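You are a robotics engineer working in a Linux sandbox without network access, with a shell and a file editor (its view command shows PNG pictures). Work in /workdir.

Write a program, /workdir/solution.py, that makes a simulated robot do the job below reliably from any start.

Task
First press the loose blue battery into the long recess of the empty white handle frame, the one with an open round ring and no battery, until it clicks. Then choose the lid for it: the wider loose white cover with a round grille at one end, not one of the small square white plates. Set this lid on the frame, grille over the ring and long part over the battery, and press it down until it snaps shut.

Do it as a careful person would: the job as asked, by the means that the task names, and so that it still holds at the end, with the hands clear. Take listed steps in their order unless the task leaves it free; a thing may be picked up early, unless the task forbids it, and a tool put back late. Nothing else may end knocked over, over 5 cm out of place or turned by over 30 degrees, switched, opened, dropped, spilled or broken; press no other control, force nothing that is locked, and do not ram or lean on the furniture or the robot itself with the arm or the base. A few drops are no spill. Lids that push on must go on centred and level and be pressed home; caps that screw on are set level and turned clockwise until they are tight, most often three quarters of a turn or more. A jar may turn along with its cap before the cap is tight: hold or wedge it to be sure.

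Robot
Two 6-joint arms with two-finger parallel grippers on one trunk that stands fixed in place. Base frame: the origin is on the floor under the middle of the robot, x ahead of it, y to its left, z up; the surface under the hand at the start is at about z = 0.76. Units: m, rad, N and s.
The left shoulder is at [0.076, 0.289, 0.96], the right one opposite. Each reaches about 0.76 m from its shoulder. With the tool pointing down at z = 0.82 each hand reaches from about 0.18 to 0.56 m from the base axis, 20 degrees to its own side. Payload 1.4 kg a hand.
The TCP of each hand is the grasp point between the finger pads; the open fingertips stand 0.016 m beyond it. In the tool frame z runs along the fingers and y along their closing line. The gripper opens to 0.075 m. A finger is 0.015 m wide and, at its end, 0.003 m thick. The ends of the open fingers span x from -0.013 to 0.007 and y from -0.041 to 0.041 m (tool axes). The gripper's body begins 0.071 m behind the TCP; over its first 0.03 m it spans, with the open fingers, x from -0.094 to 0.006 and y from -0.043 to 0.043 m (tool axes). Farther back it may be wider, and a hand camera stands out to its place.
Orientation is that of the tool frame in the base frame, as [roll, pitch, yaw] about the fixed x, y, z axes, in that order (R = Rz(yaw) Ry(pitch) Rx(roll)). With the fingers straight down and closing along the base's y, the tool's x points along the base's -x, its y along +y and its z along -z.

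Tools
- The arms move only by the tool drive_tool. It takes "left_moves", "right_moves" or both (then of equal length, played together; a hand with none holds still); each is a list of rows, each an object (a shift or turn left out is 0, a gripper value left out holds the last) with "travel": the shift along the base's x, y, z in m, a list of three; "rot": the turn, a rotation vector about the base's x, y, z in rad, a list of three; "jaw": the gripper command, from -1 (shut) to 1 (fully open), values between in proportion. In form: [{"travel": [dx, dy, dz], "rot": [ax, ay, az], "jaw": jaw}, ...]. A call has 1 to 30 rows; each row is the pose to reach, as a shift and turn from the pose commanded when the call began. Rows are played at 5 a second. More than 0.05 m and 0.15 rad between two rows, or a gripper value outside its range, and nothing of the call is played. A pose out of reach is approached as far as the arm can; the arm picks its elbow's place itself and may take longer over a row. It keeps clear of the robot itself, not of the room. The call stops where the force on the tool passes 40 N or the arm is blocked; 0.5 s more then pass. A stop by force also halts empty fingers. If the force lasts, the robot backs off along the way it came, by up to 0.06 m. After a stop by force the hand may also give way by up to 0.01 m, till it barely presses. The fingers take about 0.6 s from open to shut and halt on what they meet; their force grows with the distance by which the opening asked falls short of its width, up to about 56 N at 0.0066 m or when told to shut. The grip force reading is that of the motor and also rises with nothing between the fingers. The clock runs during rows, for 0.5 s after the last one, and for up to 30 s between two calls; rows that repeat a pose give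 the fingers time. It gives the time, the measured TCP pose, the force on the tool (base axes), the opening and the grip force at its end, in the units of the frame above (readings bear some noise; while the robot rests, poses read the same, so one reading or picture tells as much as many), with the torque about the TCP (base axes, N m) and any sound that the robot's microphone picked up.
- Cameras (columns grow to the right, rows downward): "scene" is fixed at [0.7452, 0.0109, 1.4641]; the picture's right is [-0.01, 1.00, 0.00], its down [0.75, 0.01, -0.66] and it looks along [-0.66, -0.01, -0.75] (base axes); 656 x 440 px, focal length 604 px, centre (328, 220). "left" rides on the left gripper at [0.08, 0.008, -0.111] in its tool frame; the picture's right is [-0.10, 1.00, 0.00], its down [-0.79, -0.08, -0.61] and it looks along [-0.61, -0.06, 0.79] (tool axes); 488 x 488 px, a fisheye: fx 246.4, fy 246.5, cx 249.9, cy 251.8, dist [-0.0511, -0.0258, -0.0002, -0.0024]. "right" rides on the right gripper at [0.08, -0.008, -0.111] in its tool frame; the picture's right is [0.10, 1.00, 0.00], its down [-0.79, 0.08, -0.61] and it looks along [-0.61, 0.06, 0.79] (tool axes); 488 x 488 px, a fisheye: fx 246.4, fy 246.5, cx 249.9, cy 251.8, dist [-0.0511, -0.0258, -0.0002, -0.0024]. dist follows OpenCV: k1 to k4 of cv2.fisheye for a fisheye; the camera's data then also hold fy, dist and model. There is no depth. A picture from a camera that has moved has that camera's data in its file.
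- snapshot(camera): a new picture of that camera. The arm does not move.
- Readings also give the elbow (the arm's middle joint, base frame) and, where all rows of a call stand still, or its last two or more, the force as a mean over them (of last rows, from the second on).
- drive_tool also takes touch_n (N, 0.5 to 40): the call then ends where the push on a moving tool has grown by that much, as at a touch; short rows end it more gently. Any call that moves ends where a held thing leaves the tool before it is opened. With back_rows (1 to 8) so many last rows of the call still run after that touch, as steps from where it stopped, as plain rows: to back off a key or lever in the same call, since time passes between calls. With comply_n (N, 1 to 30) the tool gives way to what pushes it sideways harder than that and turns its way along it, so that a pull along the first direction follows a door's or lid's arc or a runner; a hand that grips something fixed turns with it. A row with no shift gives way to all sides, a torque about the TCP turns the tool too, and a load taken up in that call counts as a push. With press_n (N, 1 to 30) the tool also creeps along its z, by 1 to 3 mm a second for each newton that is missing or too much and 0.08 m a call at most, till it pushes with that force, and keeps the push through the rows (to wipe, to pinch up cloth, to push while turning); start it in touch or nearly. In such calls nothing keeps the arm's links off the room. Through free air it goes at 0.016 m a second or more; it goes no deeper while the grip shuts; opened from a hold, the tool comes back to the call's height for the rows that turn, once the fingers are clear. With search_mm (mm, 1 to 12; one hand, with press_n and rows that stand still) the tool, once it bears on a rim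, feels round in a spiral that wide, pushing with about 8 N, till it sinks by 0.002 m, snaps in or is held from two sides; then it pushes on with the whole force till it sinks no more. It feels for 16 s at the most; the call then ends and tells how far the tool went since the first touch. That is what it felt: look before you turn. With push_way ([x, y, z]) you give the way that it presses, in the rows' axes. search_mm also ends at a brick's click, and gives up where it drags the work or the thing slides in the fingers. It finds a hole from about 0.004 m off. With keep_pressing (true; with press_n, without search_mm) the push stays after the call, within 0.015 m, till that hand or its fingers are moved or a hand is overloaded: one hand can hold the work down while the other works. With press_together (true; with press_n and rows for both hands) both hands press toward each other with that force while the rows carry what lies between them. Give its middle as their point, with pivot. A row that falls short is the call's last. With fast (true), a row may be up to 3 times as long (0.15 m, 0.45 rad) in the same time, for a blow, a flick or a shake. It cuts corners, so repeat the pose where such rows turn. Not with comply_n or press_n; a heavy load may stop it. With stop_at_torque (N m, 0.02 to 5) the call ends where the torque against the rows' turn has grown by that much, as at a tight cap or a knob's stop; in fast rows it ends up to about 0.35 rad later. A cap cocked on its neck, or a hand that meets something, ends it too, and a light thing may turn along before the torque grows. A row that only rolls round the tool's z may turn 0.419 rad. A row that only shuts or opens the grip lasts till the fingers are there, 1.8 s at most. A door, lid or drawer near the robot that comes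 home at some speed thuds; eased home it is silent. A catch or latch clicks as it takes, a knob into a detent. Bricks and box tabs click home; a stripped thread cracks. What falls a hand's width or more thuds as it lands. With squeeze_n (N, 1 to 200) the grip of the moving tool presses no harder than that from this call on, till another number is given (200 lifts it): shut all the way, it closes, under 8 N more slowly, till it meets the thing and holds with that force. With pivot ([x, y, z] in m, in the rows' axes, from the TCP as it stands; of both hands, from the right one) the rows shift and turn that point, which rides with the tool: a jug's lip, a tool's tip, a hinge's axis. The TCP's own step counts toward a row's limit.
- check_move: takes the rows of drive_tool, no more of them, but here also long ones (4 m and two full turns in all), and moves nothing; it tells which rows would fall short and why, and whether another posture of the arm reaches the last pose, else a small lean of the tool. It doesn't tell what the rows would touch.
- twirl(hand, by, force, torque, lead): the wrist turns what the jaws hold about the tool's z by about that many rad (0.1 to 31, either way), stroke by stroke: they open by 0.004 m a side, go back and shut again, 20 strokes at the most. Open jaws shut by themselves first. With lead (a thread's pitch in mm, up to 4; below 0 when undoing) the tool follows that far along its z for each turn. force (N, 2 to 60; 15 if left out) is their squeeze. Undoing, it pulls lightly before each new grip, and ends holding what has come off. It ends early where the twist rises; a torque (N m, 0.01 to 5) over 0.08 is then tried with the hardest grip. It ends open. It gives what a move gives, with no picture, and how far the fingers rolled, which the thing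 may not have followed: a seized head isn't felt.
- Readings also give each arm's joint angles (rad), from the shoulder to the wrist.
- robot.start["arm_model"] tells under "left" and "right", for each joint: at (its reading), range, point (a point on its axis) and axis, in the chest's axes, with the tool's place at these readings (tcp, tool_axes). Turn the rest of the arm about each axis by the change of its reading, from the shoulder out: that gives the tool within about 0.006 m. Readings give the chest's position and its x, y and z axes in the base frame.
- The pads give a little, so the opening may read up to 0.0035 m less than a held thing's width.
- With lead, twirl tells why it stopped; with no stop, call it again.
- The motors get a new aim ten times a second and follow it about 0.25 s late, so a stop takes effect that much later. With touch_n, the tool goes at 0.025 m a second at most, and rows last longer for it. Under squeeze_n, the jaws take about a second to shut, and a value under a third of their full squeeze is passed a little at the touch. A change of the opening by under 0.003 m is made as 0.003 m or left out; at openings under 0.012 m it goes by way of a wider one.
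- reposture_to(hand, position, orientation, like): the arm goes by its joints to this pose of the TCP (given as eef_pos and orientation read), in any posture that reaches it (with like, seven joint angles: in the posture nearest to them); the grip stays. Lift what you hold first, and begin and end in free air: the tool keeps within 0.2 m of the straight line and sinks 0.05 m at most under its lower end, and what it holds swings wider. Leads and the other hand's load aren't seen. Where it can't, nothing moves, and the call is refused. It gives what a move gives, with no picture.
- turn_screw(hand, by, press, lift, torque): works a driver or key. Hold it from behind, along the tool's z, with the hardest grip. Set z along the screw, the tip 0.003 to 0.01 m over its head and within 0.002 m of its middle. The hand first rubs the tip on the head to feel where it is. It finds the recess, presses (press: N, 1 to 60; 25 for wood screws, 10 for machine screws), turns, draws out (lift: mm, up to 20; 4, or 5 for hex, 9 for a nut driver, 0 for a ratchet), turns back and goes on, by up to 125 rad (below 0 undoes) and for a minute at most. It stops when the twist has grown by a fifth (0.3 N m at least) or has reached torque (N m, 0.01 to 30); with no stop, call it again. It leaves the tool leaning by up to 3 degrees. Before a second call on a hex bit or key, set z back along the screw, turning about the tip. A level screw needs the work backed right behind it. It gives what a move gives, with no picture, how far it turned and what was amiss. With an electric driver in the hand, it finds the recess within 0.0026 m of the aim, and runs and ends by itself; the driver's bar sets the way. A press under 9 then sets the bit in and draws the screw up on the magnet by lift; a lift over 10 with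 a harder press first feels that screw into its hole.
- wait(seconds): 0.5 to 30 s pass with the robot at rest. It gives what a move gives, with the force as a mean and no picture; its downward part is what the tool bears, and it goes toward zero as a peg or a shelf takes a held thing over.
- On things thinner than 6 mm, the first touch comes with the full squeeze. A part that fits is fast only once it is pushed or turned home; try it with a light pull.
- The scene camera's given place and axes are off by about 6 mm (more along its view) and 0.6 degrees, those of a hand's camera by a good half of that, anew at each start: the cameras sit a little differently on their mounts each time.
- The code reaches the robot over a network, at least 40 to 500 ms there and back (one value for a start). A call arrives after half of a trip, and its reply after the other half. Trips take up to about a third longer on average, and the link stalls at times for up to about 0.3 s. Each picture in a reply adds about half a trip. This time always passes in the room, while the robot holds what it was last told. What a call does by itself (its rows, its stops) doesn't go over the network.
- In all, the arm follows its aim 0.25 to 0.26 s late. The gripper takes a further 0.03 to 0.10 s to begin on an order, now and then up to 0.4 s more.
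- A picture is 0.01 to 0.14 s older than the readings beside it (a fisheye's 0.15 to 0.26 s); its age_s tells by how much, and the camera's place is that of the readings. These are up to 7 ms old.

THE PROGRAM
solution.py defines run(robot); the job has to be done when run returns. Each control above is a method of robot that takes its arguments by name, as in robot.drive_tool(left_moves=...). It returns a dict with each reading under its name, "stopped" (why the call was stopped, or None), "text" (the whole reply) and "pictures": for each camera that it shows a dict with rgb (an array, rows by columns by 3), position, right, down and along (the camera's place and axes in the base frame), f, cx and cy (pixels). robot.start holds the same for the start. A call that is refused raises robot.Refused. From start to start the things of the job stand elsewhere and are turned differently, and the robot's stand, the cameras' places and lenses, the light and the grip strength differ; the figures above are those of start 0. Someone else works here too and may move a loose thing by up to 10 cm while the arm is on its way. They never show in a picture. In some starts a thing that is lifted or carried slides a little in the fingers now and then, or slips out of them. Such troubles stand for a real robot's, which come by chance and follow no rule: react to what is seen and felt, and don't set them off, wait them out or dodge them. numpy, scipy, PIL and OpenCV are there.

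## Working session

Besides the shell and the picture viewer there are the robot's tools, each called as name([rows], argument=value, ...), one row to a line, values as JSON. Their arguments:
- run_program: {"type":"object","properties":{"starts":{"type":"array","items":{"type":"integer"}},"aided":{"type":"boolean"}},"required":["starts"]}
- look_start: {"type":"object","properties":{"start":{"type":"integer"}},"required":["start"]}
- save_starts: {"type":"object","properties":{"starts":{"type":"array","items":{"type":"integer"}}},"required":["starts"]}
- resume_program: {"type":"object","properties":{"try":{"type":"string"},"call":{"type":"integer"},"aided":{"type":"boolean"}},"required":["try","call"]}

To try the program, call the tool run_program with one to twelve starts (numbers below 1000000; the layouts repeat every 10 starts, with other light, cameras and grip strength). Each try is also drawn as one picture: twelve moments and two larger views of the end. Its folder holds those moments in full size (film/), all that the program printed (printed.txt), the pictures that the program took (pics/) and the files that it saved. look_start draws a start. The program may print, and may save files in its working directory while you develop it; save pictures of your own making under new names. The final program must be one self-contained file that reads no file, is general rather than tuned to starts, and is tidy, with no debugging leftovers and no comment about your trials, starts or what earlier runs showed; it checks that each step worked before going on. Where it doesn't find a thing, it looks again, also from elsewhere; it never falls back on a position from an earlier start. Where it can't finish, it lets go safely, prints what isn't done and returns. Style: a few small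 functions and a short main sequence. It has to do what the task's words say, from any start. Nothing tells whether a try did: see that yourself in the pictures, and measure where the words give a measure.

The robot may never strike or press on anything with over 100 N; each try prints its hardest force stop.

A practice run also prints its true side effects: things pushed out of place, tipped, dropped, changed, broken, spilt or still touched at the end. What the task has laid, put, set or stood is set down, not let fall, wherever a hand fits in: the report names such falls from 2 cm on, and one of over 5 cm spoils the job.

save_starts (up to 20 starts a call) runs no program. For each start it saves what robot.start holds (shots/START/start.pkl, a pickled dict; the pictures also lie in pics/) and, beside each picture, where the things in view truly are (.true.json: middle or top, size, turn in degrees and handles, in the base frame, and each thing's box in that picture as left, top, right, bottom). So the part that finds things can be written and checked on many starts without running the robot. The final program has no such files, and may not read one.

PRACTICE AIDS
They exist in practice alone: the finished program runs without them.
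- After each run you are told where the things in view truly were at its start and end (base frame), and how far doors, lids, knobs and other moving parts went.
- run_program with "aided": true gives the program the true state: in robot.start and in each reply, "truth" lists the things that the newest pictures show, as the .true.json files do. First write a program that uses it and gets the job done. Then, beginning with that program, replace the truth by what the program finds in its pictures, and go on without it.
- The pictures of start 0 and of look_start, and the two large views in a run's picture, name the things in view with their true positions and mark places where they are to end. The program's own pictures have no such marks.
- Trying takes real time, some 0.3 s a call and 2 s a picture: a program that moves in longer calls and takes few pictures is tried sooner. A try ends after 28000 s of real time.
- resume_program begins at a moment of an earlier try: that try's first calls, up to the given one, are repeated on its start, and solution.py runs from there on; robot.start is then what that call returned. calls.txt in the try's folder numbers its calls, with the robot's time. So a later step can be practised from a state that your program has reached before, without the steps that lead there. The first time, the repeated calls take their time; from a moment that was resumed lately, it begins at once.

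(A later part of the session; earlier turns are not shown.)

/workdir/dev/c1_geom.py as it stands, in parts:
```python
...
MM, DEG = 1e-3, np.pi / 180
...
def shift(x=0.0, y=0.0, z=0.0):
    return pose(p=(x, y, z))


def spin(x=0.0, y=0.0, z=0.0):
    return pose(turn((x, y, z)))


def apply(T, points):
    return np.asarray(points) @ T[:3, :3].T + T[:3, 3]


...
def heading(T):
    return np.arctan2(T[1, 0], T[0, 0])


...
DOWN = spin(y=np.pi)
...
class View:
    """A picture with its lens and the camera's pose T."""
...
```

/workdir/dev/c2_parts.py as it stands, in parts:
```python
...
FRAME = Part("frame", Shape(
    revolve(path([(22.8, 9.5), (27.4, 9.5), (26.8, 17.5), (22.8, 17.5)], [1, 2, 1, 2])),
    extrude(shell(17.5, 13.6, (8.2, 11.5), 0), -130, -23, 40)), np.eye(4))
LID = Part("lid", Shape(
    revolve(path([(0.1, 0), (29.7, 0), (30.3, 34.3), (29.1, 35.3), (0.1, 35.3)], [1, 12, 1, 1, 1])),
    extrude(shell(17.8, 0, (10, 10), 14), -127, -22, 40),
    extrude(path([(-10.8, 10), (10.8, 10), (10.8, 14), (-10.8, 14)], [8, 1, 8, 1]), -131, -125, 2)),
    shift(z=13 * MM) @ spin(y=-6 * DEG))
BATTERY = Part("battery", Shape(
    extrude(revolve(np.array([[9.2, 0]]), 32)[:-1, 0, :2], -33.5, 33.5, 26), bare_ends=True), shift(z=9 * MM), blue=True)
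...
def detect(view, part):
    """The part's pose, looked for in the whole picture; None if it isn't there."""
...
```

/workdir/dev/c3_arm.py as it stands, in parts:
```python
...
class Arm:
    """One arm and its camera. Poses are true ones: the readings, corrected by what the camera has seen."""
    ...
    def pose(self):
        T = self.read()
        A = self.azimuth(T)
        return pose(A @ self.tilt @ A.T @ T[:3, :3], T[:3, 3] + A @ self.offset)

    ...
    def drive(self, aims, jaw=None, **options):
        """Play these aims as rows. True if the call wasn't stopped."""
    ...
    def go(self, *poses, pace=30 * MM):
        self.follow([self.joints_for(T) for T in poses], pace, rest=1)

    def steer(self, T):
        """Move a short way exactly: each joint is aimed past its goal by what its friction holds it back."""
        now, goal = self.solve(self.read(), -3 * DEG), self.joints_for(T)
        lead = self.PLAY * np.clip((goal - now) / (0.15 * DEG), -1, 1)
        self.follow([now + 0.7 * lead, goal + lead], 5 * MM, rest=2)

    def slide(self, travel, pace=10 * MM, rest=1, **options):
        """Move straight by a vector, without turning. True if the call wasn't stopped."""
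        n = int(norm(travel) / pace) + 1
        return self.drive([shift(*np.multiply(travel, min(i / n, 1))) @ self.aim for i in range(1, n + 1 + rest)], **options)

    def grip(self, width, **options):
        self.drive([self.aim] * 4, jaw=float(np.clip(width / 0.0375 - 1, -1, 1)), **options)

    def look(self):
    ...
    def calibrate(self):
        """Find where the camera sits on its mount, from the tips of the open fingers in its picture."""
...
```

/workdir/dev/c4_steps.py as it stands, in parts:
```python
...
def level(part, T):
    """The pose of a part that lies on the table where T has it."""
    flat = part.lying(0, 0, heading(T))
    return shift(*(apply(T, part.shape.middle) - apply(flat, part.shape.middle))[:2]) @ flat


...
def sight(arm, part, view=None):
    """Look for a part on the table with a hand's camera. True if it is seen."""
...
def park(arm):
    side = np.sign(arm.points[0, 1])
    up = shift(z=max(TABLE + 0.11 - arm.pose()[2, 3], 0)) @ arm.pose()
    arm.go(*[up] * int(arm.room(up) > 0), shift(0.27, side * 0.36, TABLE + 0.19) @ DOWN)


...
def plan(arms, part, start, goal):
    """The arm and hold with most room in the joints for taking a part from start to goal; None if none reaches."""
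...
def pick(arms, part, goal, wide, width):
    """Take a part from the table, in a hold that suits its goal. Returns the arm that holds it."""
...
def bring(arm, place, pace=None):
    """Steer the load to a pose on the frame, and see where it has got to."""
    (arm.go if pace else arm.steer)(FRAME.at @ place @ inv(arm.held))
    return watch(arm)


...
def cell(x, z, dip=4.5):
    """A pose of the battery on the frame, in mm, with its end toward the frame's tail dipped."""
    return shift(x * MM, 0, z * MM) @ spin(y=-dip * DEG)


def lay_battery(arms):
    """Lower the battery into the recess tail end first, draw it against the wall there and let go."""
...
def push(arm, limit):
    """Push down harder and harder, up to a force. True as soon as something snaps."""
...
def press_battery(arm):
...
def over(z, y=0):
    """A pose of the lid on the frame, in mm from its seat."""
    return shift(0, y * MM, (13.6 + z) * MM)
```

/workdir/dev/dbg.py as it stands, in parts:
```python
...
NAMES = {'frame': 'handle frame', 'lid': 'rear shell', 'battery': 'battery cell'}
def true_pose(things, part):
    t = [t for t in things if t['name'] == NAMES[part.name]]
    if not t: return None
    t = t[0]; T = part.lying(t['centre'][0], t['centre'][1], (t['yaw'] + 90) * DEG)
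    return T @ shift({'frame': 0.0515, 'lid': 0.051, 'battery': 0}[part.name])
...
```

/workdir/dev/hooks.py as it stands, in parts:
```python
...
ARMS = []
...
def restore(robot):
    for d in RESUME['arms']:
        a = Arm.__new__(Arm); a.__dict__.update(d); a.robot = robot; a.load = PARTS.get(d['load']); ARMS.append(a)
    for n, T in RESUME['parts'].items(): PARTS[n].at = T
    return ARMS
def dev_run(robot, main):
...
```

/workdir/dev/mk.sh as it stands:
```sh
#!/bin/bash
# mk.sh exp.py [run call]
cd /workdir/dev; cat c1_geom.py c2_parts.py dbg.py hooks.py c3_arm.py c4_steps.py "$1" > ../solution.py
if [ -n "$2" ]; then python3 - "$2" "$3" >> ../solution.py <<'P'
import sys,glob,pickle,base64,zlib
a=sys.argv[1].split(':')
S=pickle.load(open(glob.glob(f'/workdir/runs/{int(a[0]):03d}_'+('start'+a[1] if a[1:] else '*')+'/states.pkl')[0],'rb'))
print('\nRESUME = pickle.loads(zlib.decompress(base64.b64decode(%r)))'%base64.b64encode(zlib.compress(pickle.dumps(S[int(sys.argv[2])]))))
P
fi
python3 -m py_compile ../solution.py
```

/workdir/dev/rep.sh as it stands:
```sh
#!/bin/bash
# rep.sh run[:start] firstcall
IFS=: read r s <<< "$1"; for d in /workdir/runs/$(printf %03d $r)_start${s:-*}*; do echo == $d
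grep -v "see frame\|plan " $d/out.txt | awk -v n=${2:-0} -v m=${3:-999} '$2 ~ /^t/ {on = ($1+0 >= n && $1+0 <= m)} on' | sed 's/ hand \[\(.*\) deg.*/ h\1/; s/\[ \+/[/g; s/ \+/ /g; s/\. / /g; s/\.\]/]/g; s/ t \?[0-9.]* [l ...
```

View /workdir/pics/m0.png

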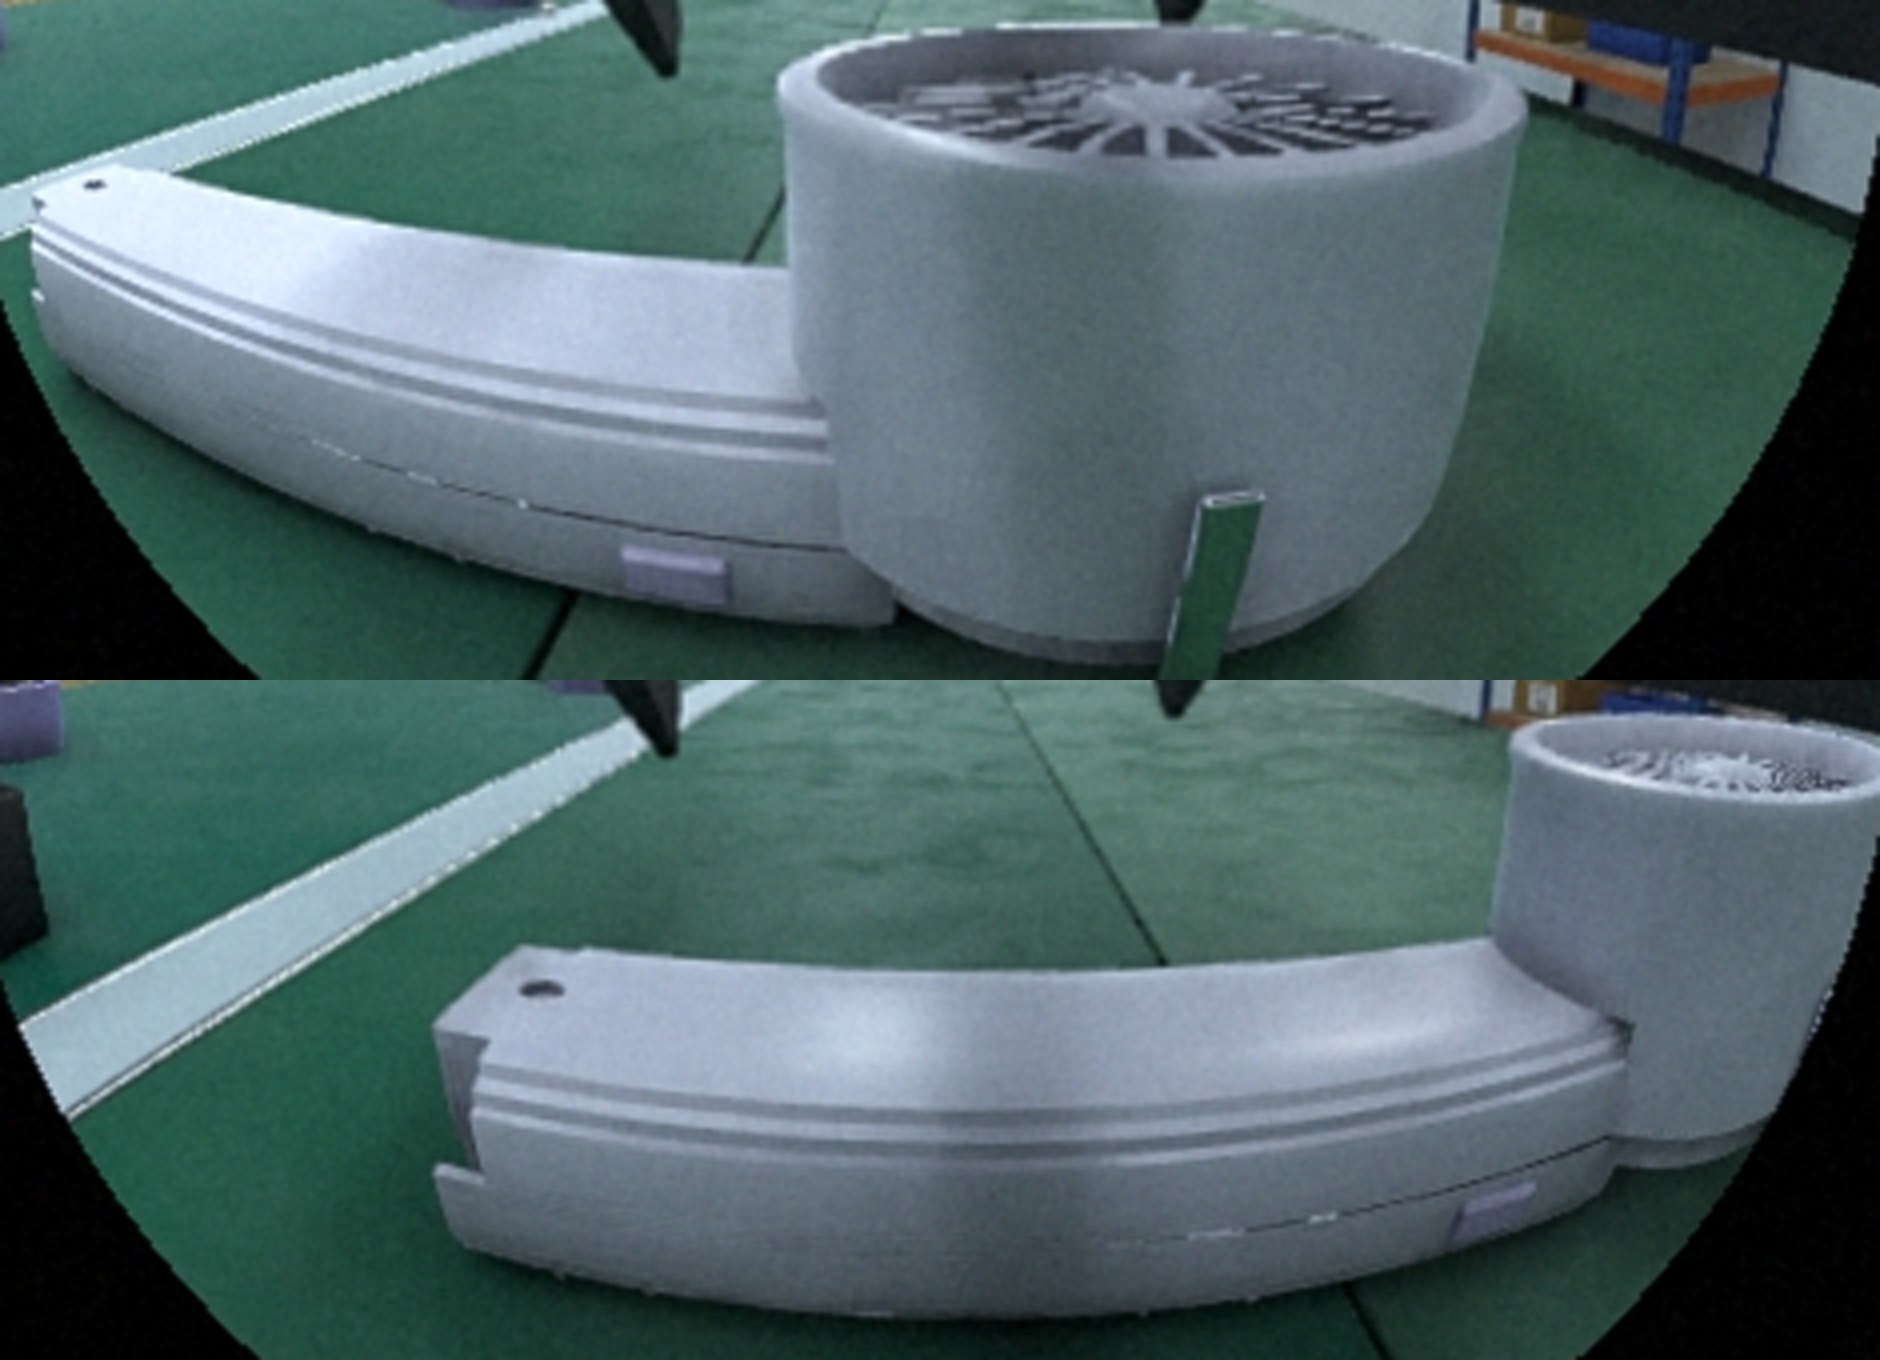

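```bash
cd /workdir; cat > dev/e22.py <<'E'


def run(robot):
    dev_run(robot, main)

def rel(arm):
    th = arm.reply['truth']; F = true_pose(th, FRAME)
    t = [t for t in th if t['name'] == 'rear shell'][0]
    return F, apply(inv(F), t['centre']) * 1000, (t['yaw'] + 90 - heading(F) / DEG + 90) % 180 - 90

def main(robot):
    arms = ARMS; arms += [Arm(robot, 'left'), Arm(robot, 'right')]
    print([a.calibrate() for a in arms])
    sv = View(robot.start['pictures']['scene'])
    for p in FRAME, BATTERY, LID: p.at = level(p, detect(sv, p))
    if BAT:
        sight(arms[0], FRAME)
        arm = lay_battery(arms)
        print('SNAP', press_battery(arm))
    park(arms[0])
    arm = arms[1]; arm.snapped = False
    arm.go(shift(z=0.06) @ FRAME.at @ over(0) @ plan(arms, LID, LID.at, FRAME.at @ over(0))[2]); sight(arm, FRAME)
    arm = pick(arms, LID, FRAME.at @ over(0), 0.075, 0.059); arm.look()
    arm.steer(shift(z=0.036) @ arm.pose()); arm.look()
    bring(arm, over(30), True)
    for z in 28, 22, 20:
        try: bring(arm, over(z))
        except Trouble as e: print('TROUBLE', e)
    for z in 42, 39, 36, 34, 32, 30, 28, 26, 24:
        for k in range(3):
            F, c, yaw = rel(arm)
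            d = np.array([-49.5, 0, z]) - c
            if k and abs(d[:2]).max() < 1.1: break
            arm.steer(shift(*(F[:3, :3] @ d * MM)) @ arm.pose())
    print('SNAP', push(arm, 8)); arm.look()
    arm.steer(arm.pose()); arm.grip(0.075); arm.go(shift(z=0.04) @ arm.pose()); arm.look()
    F = FRAME.at
    hand = pose((inv(F) @ arm.pose())[:3, :3])
    arm.grip(0.0)
    top = lambda x, h: F @ shift(x * MM, 0, h * MM) @ hand @ shift(0.002, 0, -0.016)
    x = -55
    arm.go(top(x, 70)); arm.go(top(x, 46)); arm.look(); arm.steer(top(x, 30))
    print('SNAP', push(arm, 26)); arm.look()
    arm.go(top(x, 70))
E
(cat dev/e22.py; echo "BAT = True") > dev/e22a.py;  (cat dev/e22.py; echo "BAT = False") > dev/e22b.py; bash dev/mk.sh e22a.py
```

```text
(no output)
```

run_program(starts=[10], aided=true)

```text
start 10: the program ran to its end; ended at 165 s after 99 calls; force stops 0; side effects: none; picture: runs/033_start10/film.png
truly, at the start (base frame, m): handle frame middle [0.338, -0.043, 0.771], turned -103.0 degrees; rear shell middle [0.387, -0.2, 0.779], turned 90.0 degrees; battery cell middle [0.335, 0.17, 0.769], turned 90.0 degrees; screw tray middle [0.619, 0.028, 0.773], turned 94.0 degrees; screw tray middle [0.638, 0.115, 0.773], turned 96.0 degrees; driver bit middle [0.623, 0.315, 0.778], turned to 0.0 degrees (shut 0.0, open 360.0); vane wheel middle [0.438, 0.47, 0.783], turned to 0.0 degrees (shut 0.0, open 360.0); fan rotor middle [0.588, -0.422, 0.793], turned to 0.0 degrees (shut 0.0, open 360.0); motor housing middle [0.588, -0.422, 0.773], turned -135.0 degrees
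truly, at the end (base frame, m): handle frame middle [0.338, -0.043, 0.771], turned -102.0 degrees; rear shell middle [0.339, -0.044, 0.784], turned -101.0 degrees; battery cell middle [0.304, -0.036, 0.771], turned 78.0 degrees; screw tray middle [0.619, 0.028, 0.773], turned 94.0 degrees; screw tray middle [0.638, 0.115, 0.773], turned 96.0 degrees; air speed tester middle [0.497, 0.508, 0.778], turned 90.0 degrees; driver bit middle [0.623, 0.315, 0.778], turned to 0.0 degrees (shut 0.0, open 360.0); motor plug middle [0.76, -0.064, 0.763], turned 130.0 degrees
truly, parts that move: driver bit turns from 0 (shut) to 360 (open) degrees: 0 at the start, 0 to 0 on the way, 0 at the end; vane wheel turns from 0 (shut) to 360 (open) degrees: 0 at the start, 0 to 0 on the way, 0 at the end; fan rotor turns from 0 (shut) to 360 (open) degrees: 0 at the start, 0 to 0 on the way, 0 at the end; fan rotor turns from 0 (shut) to 360 (open) degrees: 0 at the start, 0 to 0 on the way, 0 at the end; fan rotor turns from 0 (shut) to 360 (open) degrees: 0 at the start, 0 to 0 on the way, 0 at the end; fan button slides from 0 (shut) to 1 (open) mm: -0 at the start, -0 to -0 on the way, -0 at the end
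SNAP True
SNAP False
SNAP False
```

```bash
cd /workdir; NOB=1 dev/rep.sh 33 56
```

```text
== /workdir/runs/033_start10

 56 off[-0 -1 2] F[-5 -3 0] w58.4 F[387 -54] -13 r[-48.9 -2.5 57 ] y0 t2 z30 rel [0.0 -2.0 49.0 | -0.3 -0.5 -0.7] h 0.5 -0.0 33.6 | 0.0 -1.3 89.8
 58 off[-0 -1 3] F[-2 -2 0] w58.7 F[387 -54] -13 r[-50.6 -3.9 47 ] y1 t3 z19 rel [-2.0 -3.8 40.4 | -0.4 0.3 0.3] h 0.5 -0.3 33.6 | 0.4 -1.6 89.8
 60 off[-1 -2 2] F[-4 -4 1] w58.7 F[387 -54] -13 r[-50.1 -1.7 41 ] y1 t3 z12 rel [-0.6 -1.4 33.8 | 0.7 0.1 -0.1] h 0.5 -0.3 33.8 | 0.1 -1.4 89.6
 62 off[1 0 2] F[0 -1 0] w58.7 F[387 -54] -13 r[-48.6 0.7 39 ] y1 t3 z11 rel [0.3 0.1 33.7 | -0.1 0.1 0.1] h 0.4 -0.8 34.1 | 0.2 -1.9 89.5
 64 off[0 -1 -6] F[4 4 -0] w58.7 F[387 -54] -13 r[-50.1 -1.7 40 ] y1 t3 z11
 65 off[1 -1 2] F[-5 -4 0] w58.7 F[387 -54] -13 r[-50.3 -0.7 41 ] y1 t3 z13
 66 off[0 -0 4] F[-3 -2 0] w58.7 F[387 -54] -13 r[-48.6 0.7 40 ] y1 t3 z12
 67 off[2 1 4] F[0 1 1] w58.7 F[387 -54] -13 r[-49.6 0.4 37 ] y1 t3 z9
 68 off[2 2 6] F[-0 -0 1] w58.7 F[387 -54] -13 r[-49.6 0.4 34 ] y1 t3 z6
 69 off[1 1 5] F[-2 -1 2] w58.7 F[387 -54] -13 r[-49.6 0.4 33 ] y1 t3 z5
 70 off[2 3 6] F[-0 0 2] w58.7 F[387 -54] -13 r[-49.6 0.4 30 ] y1 t3 z2
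 71 off[1 2 6] F[-0 -1 2] w58.7 F[387 -54] -13 r[-49.3 -0.5 30 ] y1 t3 z2
 72 off[3 2 8] F[-1 -1 2] w58.7 F[387 -55] -13 r[-48.8 1.6 28 ] y1 t3 z0
 73 off[-0 0 -2] F[4 4 0] w58.7 F[387 -54] -12 r[-49.5 0.4 27 ] y0 t3 z-1
 74 off[2 2 8] F[1 2 3] w58.7 F[387 -54] -12 r[-49.5 0.4 26 ] y0 t3 z-1
 75 off[2 2 14] F[-2 1 5] w58.7 F[387 -54] -12 r[-49.5 0.4 26 ] y0 t2 z-1
 76 off[2 2 20] F[1 2 7] w58.7 F[388 -54] -12 r[-50.5 0.2 26 ] y0 t2 z-1
 77 off[2 2 25] F[1 1 10] w58.7 F[388 -54] -12 r[-49.5 0.4 26 ] y0 t2 z-1
SNAP False
 79 off[-1 0 1] F[0 0 -0] w58.7 F[388 -54] -12 r[-49.5 0.4 26 ] y0 t2 z-1
 80 off[-1 0 1] F[-0 0 0] w74.6 F[387 -54] -12 r[-50.5 0.2 24 ] y0 t0 z-1
 81 off[-1 -1 -7] F[0 1 -1] w74.6 F[387 -54] -12 r[-50.5 0.2 24 ] y0 t0 z-1
 83 off[-1 -1 -7] F[2 1 -2] w0.0 F[387 -54] -12 r[-50.5 0.2 24 ] y0 t0 z-1
 84 off[1 -1 -6] F[5 4 -0] w0.0 F[387 -54] -12 r[-50.5 0.2 24 ] y0 t0 z-1
 85 off[4 3 6] F[-0 0 2] w0.0 F[387 -54] -12 r[-50.5 0.2 24 ] y0 t0 z-1
 87 off[4 2 11] F[2 0 5] w0.0 F[387 -54] -12 r[-49.5 0.4 24 ] y0 t1 z-1
 88 off[4 2 16] F[3 2 7] w0.0 F[387 -54] -12 r[-49.5 0.4 24 ] y0 t1 z-1
 89 off[4 2 22] F[0 -0 9] w0.0 F[387 -54] -12 r[-49.5 0.4 24 ] y0 t1 z-1
 90 off[4 2 28] F[-1 -1 11] w0.0 F[388 -54] -12 r[-50.5 0.2 24 ] y0 t1 z-1
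 91 off[4 2 33] F[-1 -2 15] w0.0 F[388 -54] -12 r[-50.5 0.2 23 ] y0 t1 z-1
 92 off[4 2 39] F[-2 -3 17] w0.0 F[388 -54] -12 r[-50.5 0.2 23 ] y0 t1 z-1
 93 off[4 2 45] F[-1 -2 19] w0.0 F[388 -54] -12 r[-50.5 0.2 23 ] y0 t1 z-1
 94 off[4 2 51] F[-3 -3 23] w0.0 F[388 -54] -12 r[-50.5 0.2 23 ] y0 t1 z-1
 95 off[5 1 56] F[-4 -3 24] w0.0 F[388 -54] -12 r[-50.5 0.2 23 ] y0 t1 z-2
 96 off[5 1 62] F[-5 -2 27] w0.0 F[388 -54] -12 r[-49.5 0.4 23 ] y0 t1 z-2
SNAP False
 98 off[-1 -3 -4] F[-1 -1 -1] w0.0 F[388 -54] -12 r[-50.3 -0.8 24 ] y1 t0 z-1
```

```bash
cd /workdir; bash dev/mk.sh e22b.py
```

```text
(no output)
```

run_program(starts=[10], aided=true)

```text
start 10: the program ran to its end; ended at 103 s after 62 calls; force stops 0; side effects: none; picture: runs/034_start10/film.png
truly, at the start (base frame, m): handle frame middle [0.338, -0.043, 0.771], turned -103.0 degrees; rear shell middle [0.387, -0.2, 0.779], turned 90.0 degrees; battery cell middle [0.335, 0.17, 0.769], turned 90.0 degrees; screw tray middle [0.619, 0.028, 0.773], turned 94.0 degrees; screw tray middle [0.638, 0.115, 0.773], turned 96.0 degrees; driver bit middle [0.623, 0.315, 0.778], turned to 0.0 degrees (shut 0.0, open 360.0); vane wheel middle [0.438, 0.47, 0.783], turned to 0.0 degrees (shut 0.0, open 360.0); fan rotor middle [0.588, -0.422, 0.793], turned to 0.0 degrees (shut 0.0, open 360.0); motor housing middle [0.588, -0.422, 0.773], turned -135.0 degrees
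truly, at the end (base frame, m): handle frame middle [0.339, -0.043, 0.771], turned -102.0 degrees; rear shell middle [0.34, -0.044, 0.784], turned -102.0 degrees; battery cell middle [0.335, 0.17, 0.769], turned 90.0 degrees; vane wheel middle [0.438, 0.47, 0.783], turned to 0.0 degrees (shut 0.0, open 360.0); screw tray middle [0.619, 0.028, 0.773], turned 94.0 degrees; air speed tester middle [0.497, 0.508, 0.778], turned 90.0 degrees; screw tray middle [0.638, 0.115, 0.773], turned 96.0 degrees; cell charger plug middle [0.438, 0.66, 0.83], turned 90.0 degrees; driver bit middle [0.623, 0.315, 0.778], turned to 0.0 degrees (shut 0.0, open 360.0); cell charger cord middle [0.484, 0.7, 0.769]
truly, parts that move: driver bit turns from 0 (shut) to 360 (open) degrees: 0 at the start, 0 to 0 on the way, 0 at the end; vane wheel turns from 0 (shut) to 360 (open) degrees: 0 at the start, 0 to 0 on the way, 0 at the end; fan rotor turns from 0 (shut) to 360 (open) degrees: 0 at the start, 0 to 0 on the way, 0 at the end; fan rotor turns from 0 (shut) to 360 (open) degrees: 0 at the start, 0 to 0 on the way, 0 at the end; fan rotor turns from 0 (shut) to 360 (open) degrees: 0 at the start, 0 to 0 on the way, 0 at the end; fan button slides from 0 (shut) to 1 (open) mm: -0 at the start, -0 to -0 on the way, -0 at the end
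SNAP False
SNAP False
```

```bash
cd /workdir; NOB=1 dev/rep.sh 34 20 | cut -c1-110
```

```text
== /workdir/runs/034_start10

 20 off[1 -1 2] F[0 1 -0] w53.5 F[388 -55] -13 r[-46.2 -0.8 58 ] y-20 t2 z31
 21 off[0 -1 3] F[-5 -3 1] w58.4 F[388 -55] -13 r[-47.2 -1 56 ] y0 t2 z29 rel [2.2 -2.0 49.0 | -0.0 -0.6 -0.8]
 23 off[3 -1 6] F[-1 -2 0] w58.4 F[388 -55] -13 r[-49.3 -0.5 49 ] y1 t2 z21 rel [-0.3 -0.4 41.1 | 0.1 0.3 0.6]
 25 off[0 -0 3] F[-2 -2 1] w58.4 F[388 -55] -13 r[-50.1 -1.7 41 ] y0 t2 z13 rel [-1.4 -3.7 36.9 | 1.1 -0.1 -0.
 27 off[1 -1 2] F[-4 -4 0] w58.4 F[388 -55] -13 r[-48.8 1.6 36 ] y1 t3 z9 rel [0.6 -0.3 32.3 | 0.0 0.1 -0.1] h
 29 off[-0 -0 -7] F[4 4 -1] w58.4 F[388 -55] -13 r[-50.3 -0.7 40 ] y1 t3 z11
 30 off[-1 -1 4] F[-4 -4 1] w58.4 F[388 -55] -13 r[-50.3 -0.7 39 ] y1 t3 z11
 31 off[-1 -0 4] F[-3 -2 1] w58.4 F[388 -55] -13 r[-50.3 -0.7 36 ] y1 t3 z7
 32 off[-1 -1 3] F[-4 -2 0] w58.4 F[388 -55] -13 r[-50.3 -0.7 33 ] y1 t3 z5
 33 off[-1 0 3] F[-4 -2 -0] w58.4 F[388 -55] -13 r[-50.3 -0.7 31 ] y1 t3 z2
 34 off[-0 -0 3] F[-4 -4 0] w58.4 F[388 -55] -13 r[-50.3 -0.7 30 ] y1 t3 z1
 35 off[-1 -0 6] F[-4 -3 2] w58.4 F[388 -55] -13 r[-50.5 0.2 30 ] y1 t3 z1
 36 off[1 3 10] F[1 1 4] w58.4 F[388 -55] -13 r[-50.5 0.2 30 ] y1 t3 z1
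 37 off[0 3 12] F[0 1 5] w58.4 F[388 -55] -13 r[-50.5 0.2 30 ] y1 t3 z1
 38 off[0 3 18] F[0 2 7] w58.4 F[388 -55] -13 r[-50.5 0.2 30 ] y1 t3 z1
 39 off[1 3 20] F[0 1 8] w58.4 F[388 -54] -12 r[-48.6 0.6 26 ] y0 t3 z-1
 40 off[1 3 26] F[1 1 10] w58.4 F[388 -54] -12 r[-48.6 0.6 26 ] y0 t3 z-1
SNAP False
 42 off[-0 0 1] F[0 1 0] w58.4 F[389 -54] -12 r[-49.5 0.4 26 ] y0 t3 z-1
 43 off[-0 0 1] F[3 2 1] w74.6 F[388 -54] -12 r[-50.5 0.2 24 ] y0 t0 z-1
 44 off[-2 -1 -7] F[-0 0 -2] w74.6 F[388 -54] -12 r[-50.5 0.2 24 ] y0 t0 z-1
 46 off[-2 -1 -5] F[1 1 -0] w0.0 F[388 -54] -12 r[-50.5 0.2 24 ] y0 t0 z-1
 47 off[0 -2 -5] F[4 4 -1] w0.0 F[388 -54] -12 r[-50.5 0.2 24 ] y0 t0 z-1
 48 off[3 2 7] F[0 0 3] w0.0 F[388 -54] -12 r[-50.5 0.2 24 ] y0 t0 z-1
 50 off[4 2 12] F[1 0 5] w0.0 F[388 -54] -12 r[-50.5 0.2 24 ] y0 t1 z-1
 51 off[4 2 18] F[2 1 7] w0.0 F[388 -54] -12 r[-50.5 0.2 24 ] y0 t1 z-1
 52 off[4 2 24] F[1 1 10] w0.0 F[388 -54] -12 r[-50.5 0.2 24 ] y0 t1 z-1
 53 off[4 2 29] F[1 0 13] w0.0 F[388 -54] -12 r[-49.5 0.4 24 ] y0 t1 z-1
 54 off[4 2 35] F[-1 0 14] w0.0 F[388 -54] -12 r[-49.5 0.4 23 ] y0 t1 z-1
 55 off[4 2 41] F[-3 -2 18] w0.0 F[388 -54] -12 r[-49.5 0.4 23 ] y0 t1 z-1
 56 off[4 2 46] F[-3 -1 20] w0.0 F[389 -54] -12 r[-50.5 0.2 23 ] y0 t1 z-1
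 57 off[5 1 52] F[-2 -1 22] w0.0 F[389 -54] -12 r[-50.5 0.2 23 ] y0 t1 z-1
 58 off[5 1 58] F[-3 -3 24] w0.0 F[389 -54] -12 r[-50.5 0.2 23 ] y0 t1 z-2
 59 off[5 1 63] F[-2 -2 27] w0.0 F[389 -54] -12 r[-50.5 0.2 23 ] y0 t1 z-2
SNAP False
 61 off[-2 -2 -7] F[1 1 -1] w0.0 F[389 -54] -12 r[-50.3 -0.8 24 ] y0 t0 z-1
```

```bash
cd /workdir; cat > dev/e23.py <<'E'


def run(robot):
    dev_run(robot, main)

def tr(arm):
    print('    ', ' | '.join('%s %s y%s t%s %s'%(t['name'][:1],t['centre'],t['yaw'],t['tilt'],t['foot_top_z']) for n in NAMES.values() for t in arm.reply['truth'] if t['name']==n))

def main(robot):
    arms = restore(robot); L, R = arms
    F = FRAME.at; L.snapped = R.snapped = False
    R.grip(0.0); L.grip(0.0)
    def top(arm, x, h):
        s = 1 if arm is L else -1
        return shift(*apply(F, [x * MM, 0, h * MM])) @ spin(x=-s * 20 * DEG) @ DOWN @ shift(0.0, 0, -0.016)
    R.go(shift(z=0.02) @ R.pose(), top(R, 0, 90)); R.go(top(R, 0, 66)); R.look(); R.steer(top(R, 0, 50))
    L.go(shift(y=0.1) @ top(L, -105, 80), top(L, -105, 50)); L.look(); L.steer(top(L, -105, 28))
    for arm, n in (L, 4), (R, 10), (R, 25), (L, 12), (L, 25):
        arm.drive([arm.aim] * 15, press_n=n, keep_pressing=True, push_way=[0, 0, -1]); tr(arm)
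        print('SNAP', n, arm.snapped, arm.stop)
        if arm.snapped: return
    for d in (0.01, 0, 0), (-0.02, 0, 0), (0.01, 0.01, 0), (0, -0.02, 0):
        L.drive([shift(*np.multiply(d, i / 6)) @ L.aim for i in range(1, 7)], press_n=15, keep_pressing=True, push_way=[0, 0, -1]); tr(L)
        print('SNAP', L.snapped)
E
bash dev/mk.sh e23.py 21 92
```

```text
(no output)
```

resume_program(try="021_start13", call=92, aided=true)

```text
start 13: the program ran to its end; ended at 164 s after 19 calls; force stops 0; side effects: shell is still touched; picture: runs/035_start13/film.png
truly, at the start (base frame, m): handle frame middle [0.369, 0.003, 0.771], turned 90.0 degrees; rear shell middle [0.387, -0.2, 0.779], turned 90.0 degrees; battery cell middle [0.335, 0.17, 0.769], turned 90.0 degrees; screw tray middle [0.619, 0.028, 0.773], turned 94.0 degrees; screw tray middle [0.638, 0.115, 0.773], turned 96.0 degrees; driver bit middle [0.623, 0.315, 0.778], turned to 0.0 degrees (shut 0.0, open 360.0); vane wheel middle [0.438, 0.47, 0.783], turned to 0.0 degrees (shut 0.0, open 360.0); fan rotor middle [0.588, -0.422, 0.793], turned to 0.0 degrees (shut 0.0, open 360.0); motor housing middle [0.588, -0.422, 0.773], turned -135.0 degrees
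truly, at the end (base frame, m): handle frame middle [0.375, 0.003, 0.77], turned 79.0 degrees; rear shell middle [0.374, 0.003, 0.783], turned 79.0 degrees; fan button middle [0.364, 0.023, 0.768], slid to -0.0 (shut 0.0, open 0.001); screw tray middle [0.638, 0.115, 0.773], turned 96.0 degrees; fan rotor middle [0.745, -0.123, 0.793], turned to 0.0 degrees (shut 0.0, open 360.0); motor housing middle [0.745, -0.123, 0.773], turned 142.0 degrees; driver bit middle [0.623, 0.315, 0.778], turned to 0.0 degrees (shut 0.0, open 360.0); driver lever middle [0.719, 0.347, 0.802], turned to -0.0 degrees (shut 0.0, open 7.0)
truly, parts that move: driver bit turns from 0 (shut) to 360 (open) degrees: 0 at the start, 0 to 0 on the way, 0 at the end; vane wheel turns from 0 (shut) to 360 (open) degrees: 0 at the start, 0 to 0 on the way, 0 at the end; fan rotor turns from 0 (shut) to 360 (open) degrees: 0 at the start, 0 to 0 on the way, 0 at the end; fan button slides from 0 (shut) to 1 (open) mm: -0 at the start, -0 to -0 on the way, -0 at the end; driver lever turns from 0 (shut) to 7 (open) degrees: -0 at the start, -0 to -0 on the way, -0 at the end
SNAP 4 False None
SNAP 10 False None
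SNAP 25 False None
SNAP 12 False None
SNAP 25 False None
SNAP False
SNAP False
SNAP False
SNAP False
```

```bash
cd /workdir; NOB=1 dev/rep.sh 35 102 | grep -v '^SNAP' | sed "s/{.*}//"
```

```text
== /workdir/runs/035_start13

102 off[-1 0 -0] F[-3 3 6] w0.0  ['left_still pressing with: 4'] F[323 6] 178 r[-50.5 0 24 ] y-1 t1 z-1
 h [0.374, 0.004, 0.77] y88.0 t0 [0.76, 0.781] | r [0.373, 0.004, 0.784] y87.0 t1 [0.759, 0.809]
103 off[1 5 10] F[-1 -3 12] w0.0  ['left_still pressing with: 4', 'right_still pressing with: F[323 7] 177 r[-50.5 0.1 24 ] y0 t1 z-1
 h [0.374, 0.004, 0.77] y87.0 t0 [0.76, 0.781] | r [0.373, 0.004, 0.784] y87.0 t1 [0.759, 0.808]
104 off[0 1 -2] F[-2 -10 25] w0.0  ['left_still pressing with: 4', 'right_still pressing with: F[323 8] 176 r[-50.5 0.1 23 ] y0 t1 z-1
 h [0.374, 0.004, 0.77] y86.0 t0 [0.76, 0.781] | r [0.373, 0.004, 0.783] y86.0 t1 [0.759, 0.808]
105 off[1 -1 -2] F[-3 6 13] w0.0  ['left_still pressing with: 12', 'right_still pressing with: F[324 9] 175 r[-49.5 0.2 23 ] y-1 t1 z-2
 h [0.375, 0.005, 0.77] y85.0 t0 [0.76, 0.781] | r [0.373, 0.005, 0.783] y84.0 t1 [0.758, 0.808]
106 off[0 -2 -3] F[-6 11 24] w0.0  ['left_still pressing with: 25', 'right_still pressing with: F[324 10] 173 r[-49.5 0.2 23 ] y-1 t1 z-2
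 h [0.375, 0.004, 0.77] y83.0 t0 [0.76, 0.781] | r [0.373, 0.004, 0.783] y82.0 t1 [0.758, 0.808]
107 off[-9 -0 0] F[-5 7 20] w0.0  ['left_still pressing with: 15', 'right_still pressing with: F[324 11] 172 r[-49.5 0.3 23 ] y-1 t1 z-2
 h [0.375, 0.004, 0.77] y82.0 t0 [0.76, 0.781] | r [0.373, 0.004, 0.783] y81.0 t1 [0.758, 0.808]
108 off[19 -1 1] F[3 8 18] w0.0  ['left_still pressing with: 15', 'right_still pressing with: F[324 11] 171 r[-50.5 0.2 23 ] y-1 t1 z-2
 h [0.375, 0.003, 0.77] y81.0 t0 [0.76, 0.781] | r [0.374, 0.003, 0.783] y80.0 t1 [0.758, 0.808]
109 off[-9 -10 -0] F[-6 6 17] w0.0  ['left_still pressing with: 15', 'right_still pressing with: F[324 12] 170 r[-50.5 0.2 23 ] y0 t1 z-2
 h [0.375, 0.003, 0.77] y80.0 t0 [0.76, 0.781] | r [0.374, 0.003, 0.783] y80.0 t1 [0.758, 0.808]
110 off[1 18 0] F[-4 10 18] w0.0  ['left_still pressing with: 15', 'right_still pressing with: F[324 13] 169 r[-50.5 0.2 23 ] y0 t1 z-2
 h [0.375, 0.003, 0.77] y79.0 t0 [0.76, 0.781] | r [0.374, 0.003, 0.783] y79.0 t1 [0.758, 0.808]
```

```bash
cd /workdir; cat > dev/e24.py <<'E'


def run(robot):
    dev_run(robot, main)

def tr(arm):
    print('    ', ' | '.join('%s %s y%s t%s %s'%(t['name'][:1],t['centre'],t['yaw'],t['tilt'],t['foot_top_z']) for n in NAMES.values() for t in arm.reply['truth'] if t['name']==n and n[0] != 'r'))

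def main(robot):
    arms = restore(robot); arm = arms[0]; arm.snapped = False
    arm.steer(shift(z=0.004) @ arm.pose()); arm.grip(0.022); sight(arm, FRAME)
    hand = pose((inv(FRAME.at) @ arm.pose())[:3, :3])
    for h in 22, 14, 7, 6:
        arm.steer(FRAME.at @ cell(-87, h, 0) @ hand @ shift(0, 0, -0.016)); sight(arm, FRAME)
    arm.grip(0.008); tr(arm)
    for i in range(4):
        arm.slide([0, 0, 0.008]); tr(arm)
    arm.look()
    for i in range(8):
        arm.slide([0, 0, -0.008]); tr(arm)
E
bash dev/mk.sh e24.py 21 46
```

```text
(no output)
```

resume_program(try="021_start13", call=46, aided=true)

```text
start 13: the program ran to its end; ended at 86 s after 26 calls; force stops 0; side effects: frame is still touched; cell s1 is still touched; picture: runs/036_start13/film.png
truly, at the start (base frame, m): handle frame middle [0.369, 0.003, 0.771], turned 90.0 degrees; rear shell middle [0.387, -0.2, 0.779], turned 90.0 degrees; battery cell middle [0.335, 0.17, 0.769], turned 90.0 degrees; screw tray middle [0.619, 0.028, 0.773], turned 94.0 degrees; screw tray middle [0.638, 0.115, 0.773], turned 96.0 degrees; driver bit middle [0.623, 0.315, 0.778], turned to 0.0 degrees (shut 0.0, open 360.0); vane wheel middle [0.438, 0.47, 0.783], turned to 0.0 degrees (shut 0.0, open 360.0); fan rotor middle [0.588, -0.422, 0.793], turned to 0.0 degrees (shut 0.0, open 360.0); motor housing middle [0.588, -0.422, 0.773], turned -135.0 degrees
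truly, at the end (base frame, m): handle frame middle [0.377, 0.001, 0.77], turned 90.0 degrees; battery cell middle [0.412, 0.001, 0.771], turned 89.0 degrees; screw tray middle [0.619, 0.028, 0.773], turned 94.0 degrees; rear shell middle [0.387, -0.2, 0.779], turned 90.0 degrees; screw tray middle [0.638, 0.115, 0.773], turned 96.0 degrees; motor plug middle [0.535, -0.379, 0.763], turned -130.0 degrees; motor lead middle [0.555, -0.392, 0.775]; fan rotor middle [0.588, -0.422, 0.793], turned to 0.0 degrees (shut 0.0, open 360.0); motor housing middle [0.588, -0.422, 0.773], turned -135.0 degrees; driver bit middle [0.623, 0.315, 0.778], turned to 0.0 degrees (shut 0.0, open 360.0)
truly, parts that move: driver bit turns from 0 (shut) to 360 (open) degrees: 0 at the start, 0 to 0 on the way, 0 at the end; vane wheel turns from 0 (shut) to 360 (open) degrees: 0 at the start, 0 to 0 on the way, 0 at the end; fan rotor turns from 0 (shut) to 360 (open) degrees: 0 at the start, 0 to 0 on the way, 0 at the end; driver lever turns from 0 (shut) to 7 (open) degrees: -0 at the start, -0 to -0 on the way, -0 at the end
```

```bash
cd /workdir; NOB=1 dev/rep.sh 36 52 | grep -v '^SNAP' | sed "s/{.*}//"
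```

```text
== /workdir/runs/036_start13

 52 off[1 0 1] F[-3 2 1] w22.0 F[322 3] 180
 54 off[0 -1 12] F[-0 1 4] w22.0 F[322 3] 180
 56 off[-3 -0 11] F[-4 3 3] w22.0 F[322 3] 180
 58 off[-2 -0 11] F[-5 3 2] w16.9 F[322 4] 180
 h [0.374, 0.004, 0.771] y90.0 t0 [0.76, 0.781] | b [0.409, 0.004, 0.771] y89.0 t12 [0.761, 0.782]
 59 off[-3 -0 3] F[-3 2 -0] w16.9 F[322 4] 180
 h [0.374, 0.004, 0.771] y90.0 t0 [0.76, 0.781] | b [0.409, 0.004, 0.771] y89.0 t12 [0.761, 0.782]
 60 off[-4 2 -4] F[-2 1 -0] w16.9 F[320 6] 180
 h [0.372, 0.006, 0.772] y90.0 t1 [0.76, 0.783] | b [0.407, 0.006, 0.772] y89.0 t11 [0.761, 0.783]
 61 off[-4 2 -6] F[-1 1 -1] w16.9 F[320 6] 180
 h [0.372, 0.006, 0.777] y90.0 t1 [0.765, 0.789] | b [0.407, 0.006, 0.777] y89.0 t11 [0.766, 0.788]
 62 off[-6 3 -11] F[1 -1 -3] w16.9 F[318 7] 180
 h [0.37, 0.007, 0.78] y90.0 t2 [0.767, 0.792] | b [0.405, 0.007, 0.779] y89.0 t11 [0.768, 0.791]
 64 off[-4 2 -4] F[-1 0 -1] w16.9 F[320 6] 180
 h [0.372, 0.006, 0.779] y90.0 t1 [0.767, 0.791] | b [0.407, 0.006, 0.779] y89.0 t11 [0.768, 0.79]
 65 off[-0 -1 3] F[0 -0 1] w16.9 F[324 2] 180
 h [0.376, 0.002, 0.778] y90.0 t0 [0.768, 0.789] | b [0.411, 0.002, 0.779] y89.0 t12 [0.769, 0.79]
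 66 off[-0 -2 6] F[-3 2 0] w16.9 F[324 2] 180
 h [0.376, 0.002, 0.773] y90.0 t1 [0.762, 0.784] | b [0.411, 0.002, 0.774] y89.0 t12 [0.763, 0.784]
 67 off[-0 -2 11] F[-0 1 3] w16.9 F[326 2] 180
 h [0.377, 0.002, 0.771] y90.0 t0 [0.76, 0.781] | b [0.412, 0.002, 0.771] y89.0 t12 [0.761, 0.782]
 68 off[0 -2 19] F[2 -1 6] w16.9 F[326 2] 180
 h [0.377, 0.002, 0.771] y90.0 t0 [0.76, 0.781] | b [0.412, 0.002, 0.771] y89.0 t12 [0.761, 0.782]
 69 off[-0 -3 26] F[2 -2 10] w16.9 F[326 2] 180
 h [0.377, 0.002, 0.771] y90.0 t0 [0.76, 0.781] | b [0.412, 0.002, 0.771] y89.0 t12 [0.76, 0.782]
 70 off[-1 -3 34] F[2 -1 13] w16.9 F[326 2] 180
 h [0.377, 0.002, 0.77] y90.0 t0 [0.76, 0.781] | b [0.412, 0.002, 0.771] y89.0 t12 [0.76, 0.782]
 71 off[-0 -3 41] F[2 -1 16] w16.9 F[326 1] 180
 h [0.377, 0.001, 0.77] y90.0 t0 [0.76, 0.781] | b [0.412, 0.001, 0.771] y89.0 t12 [0.76, 0.782]
```

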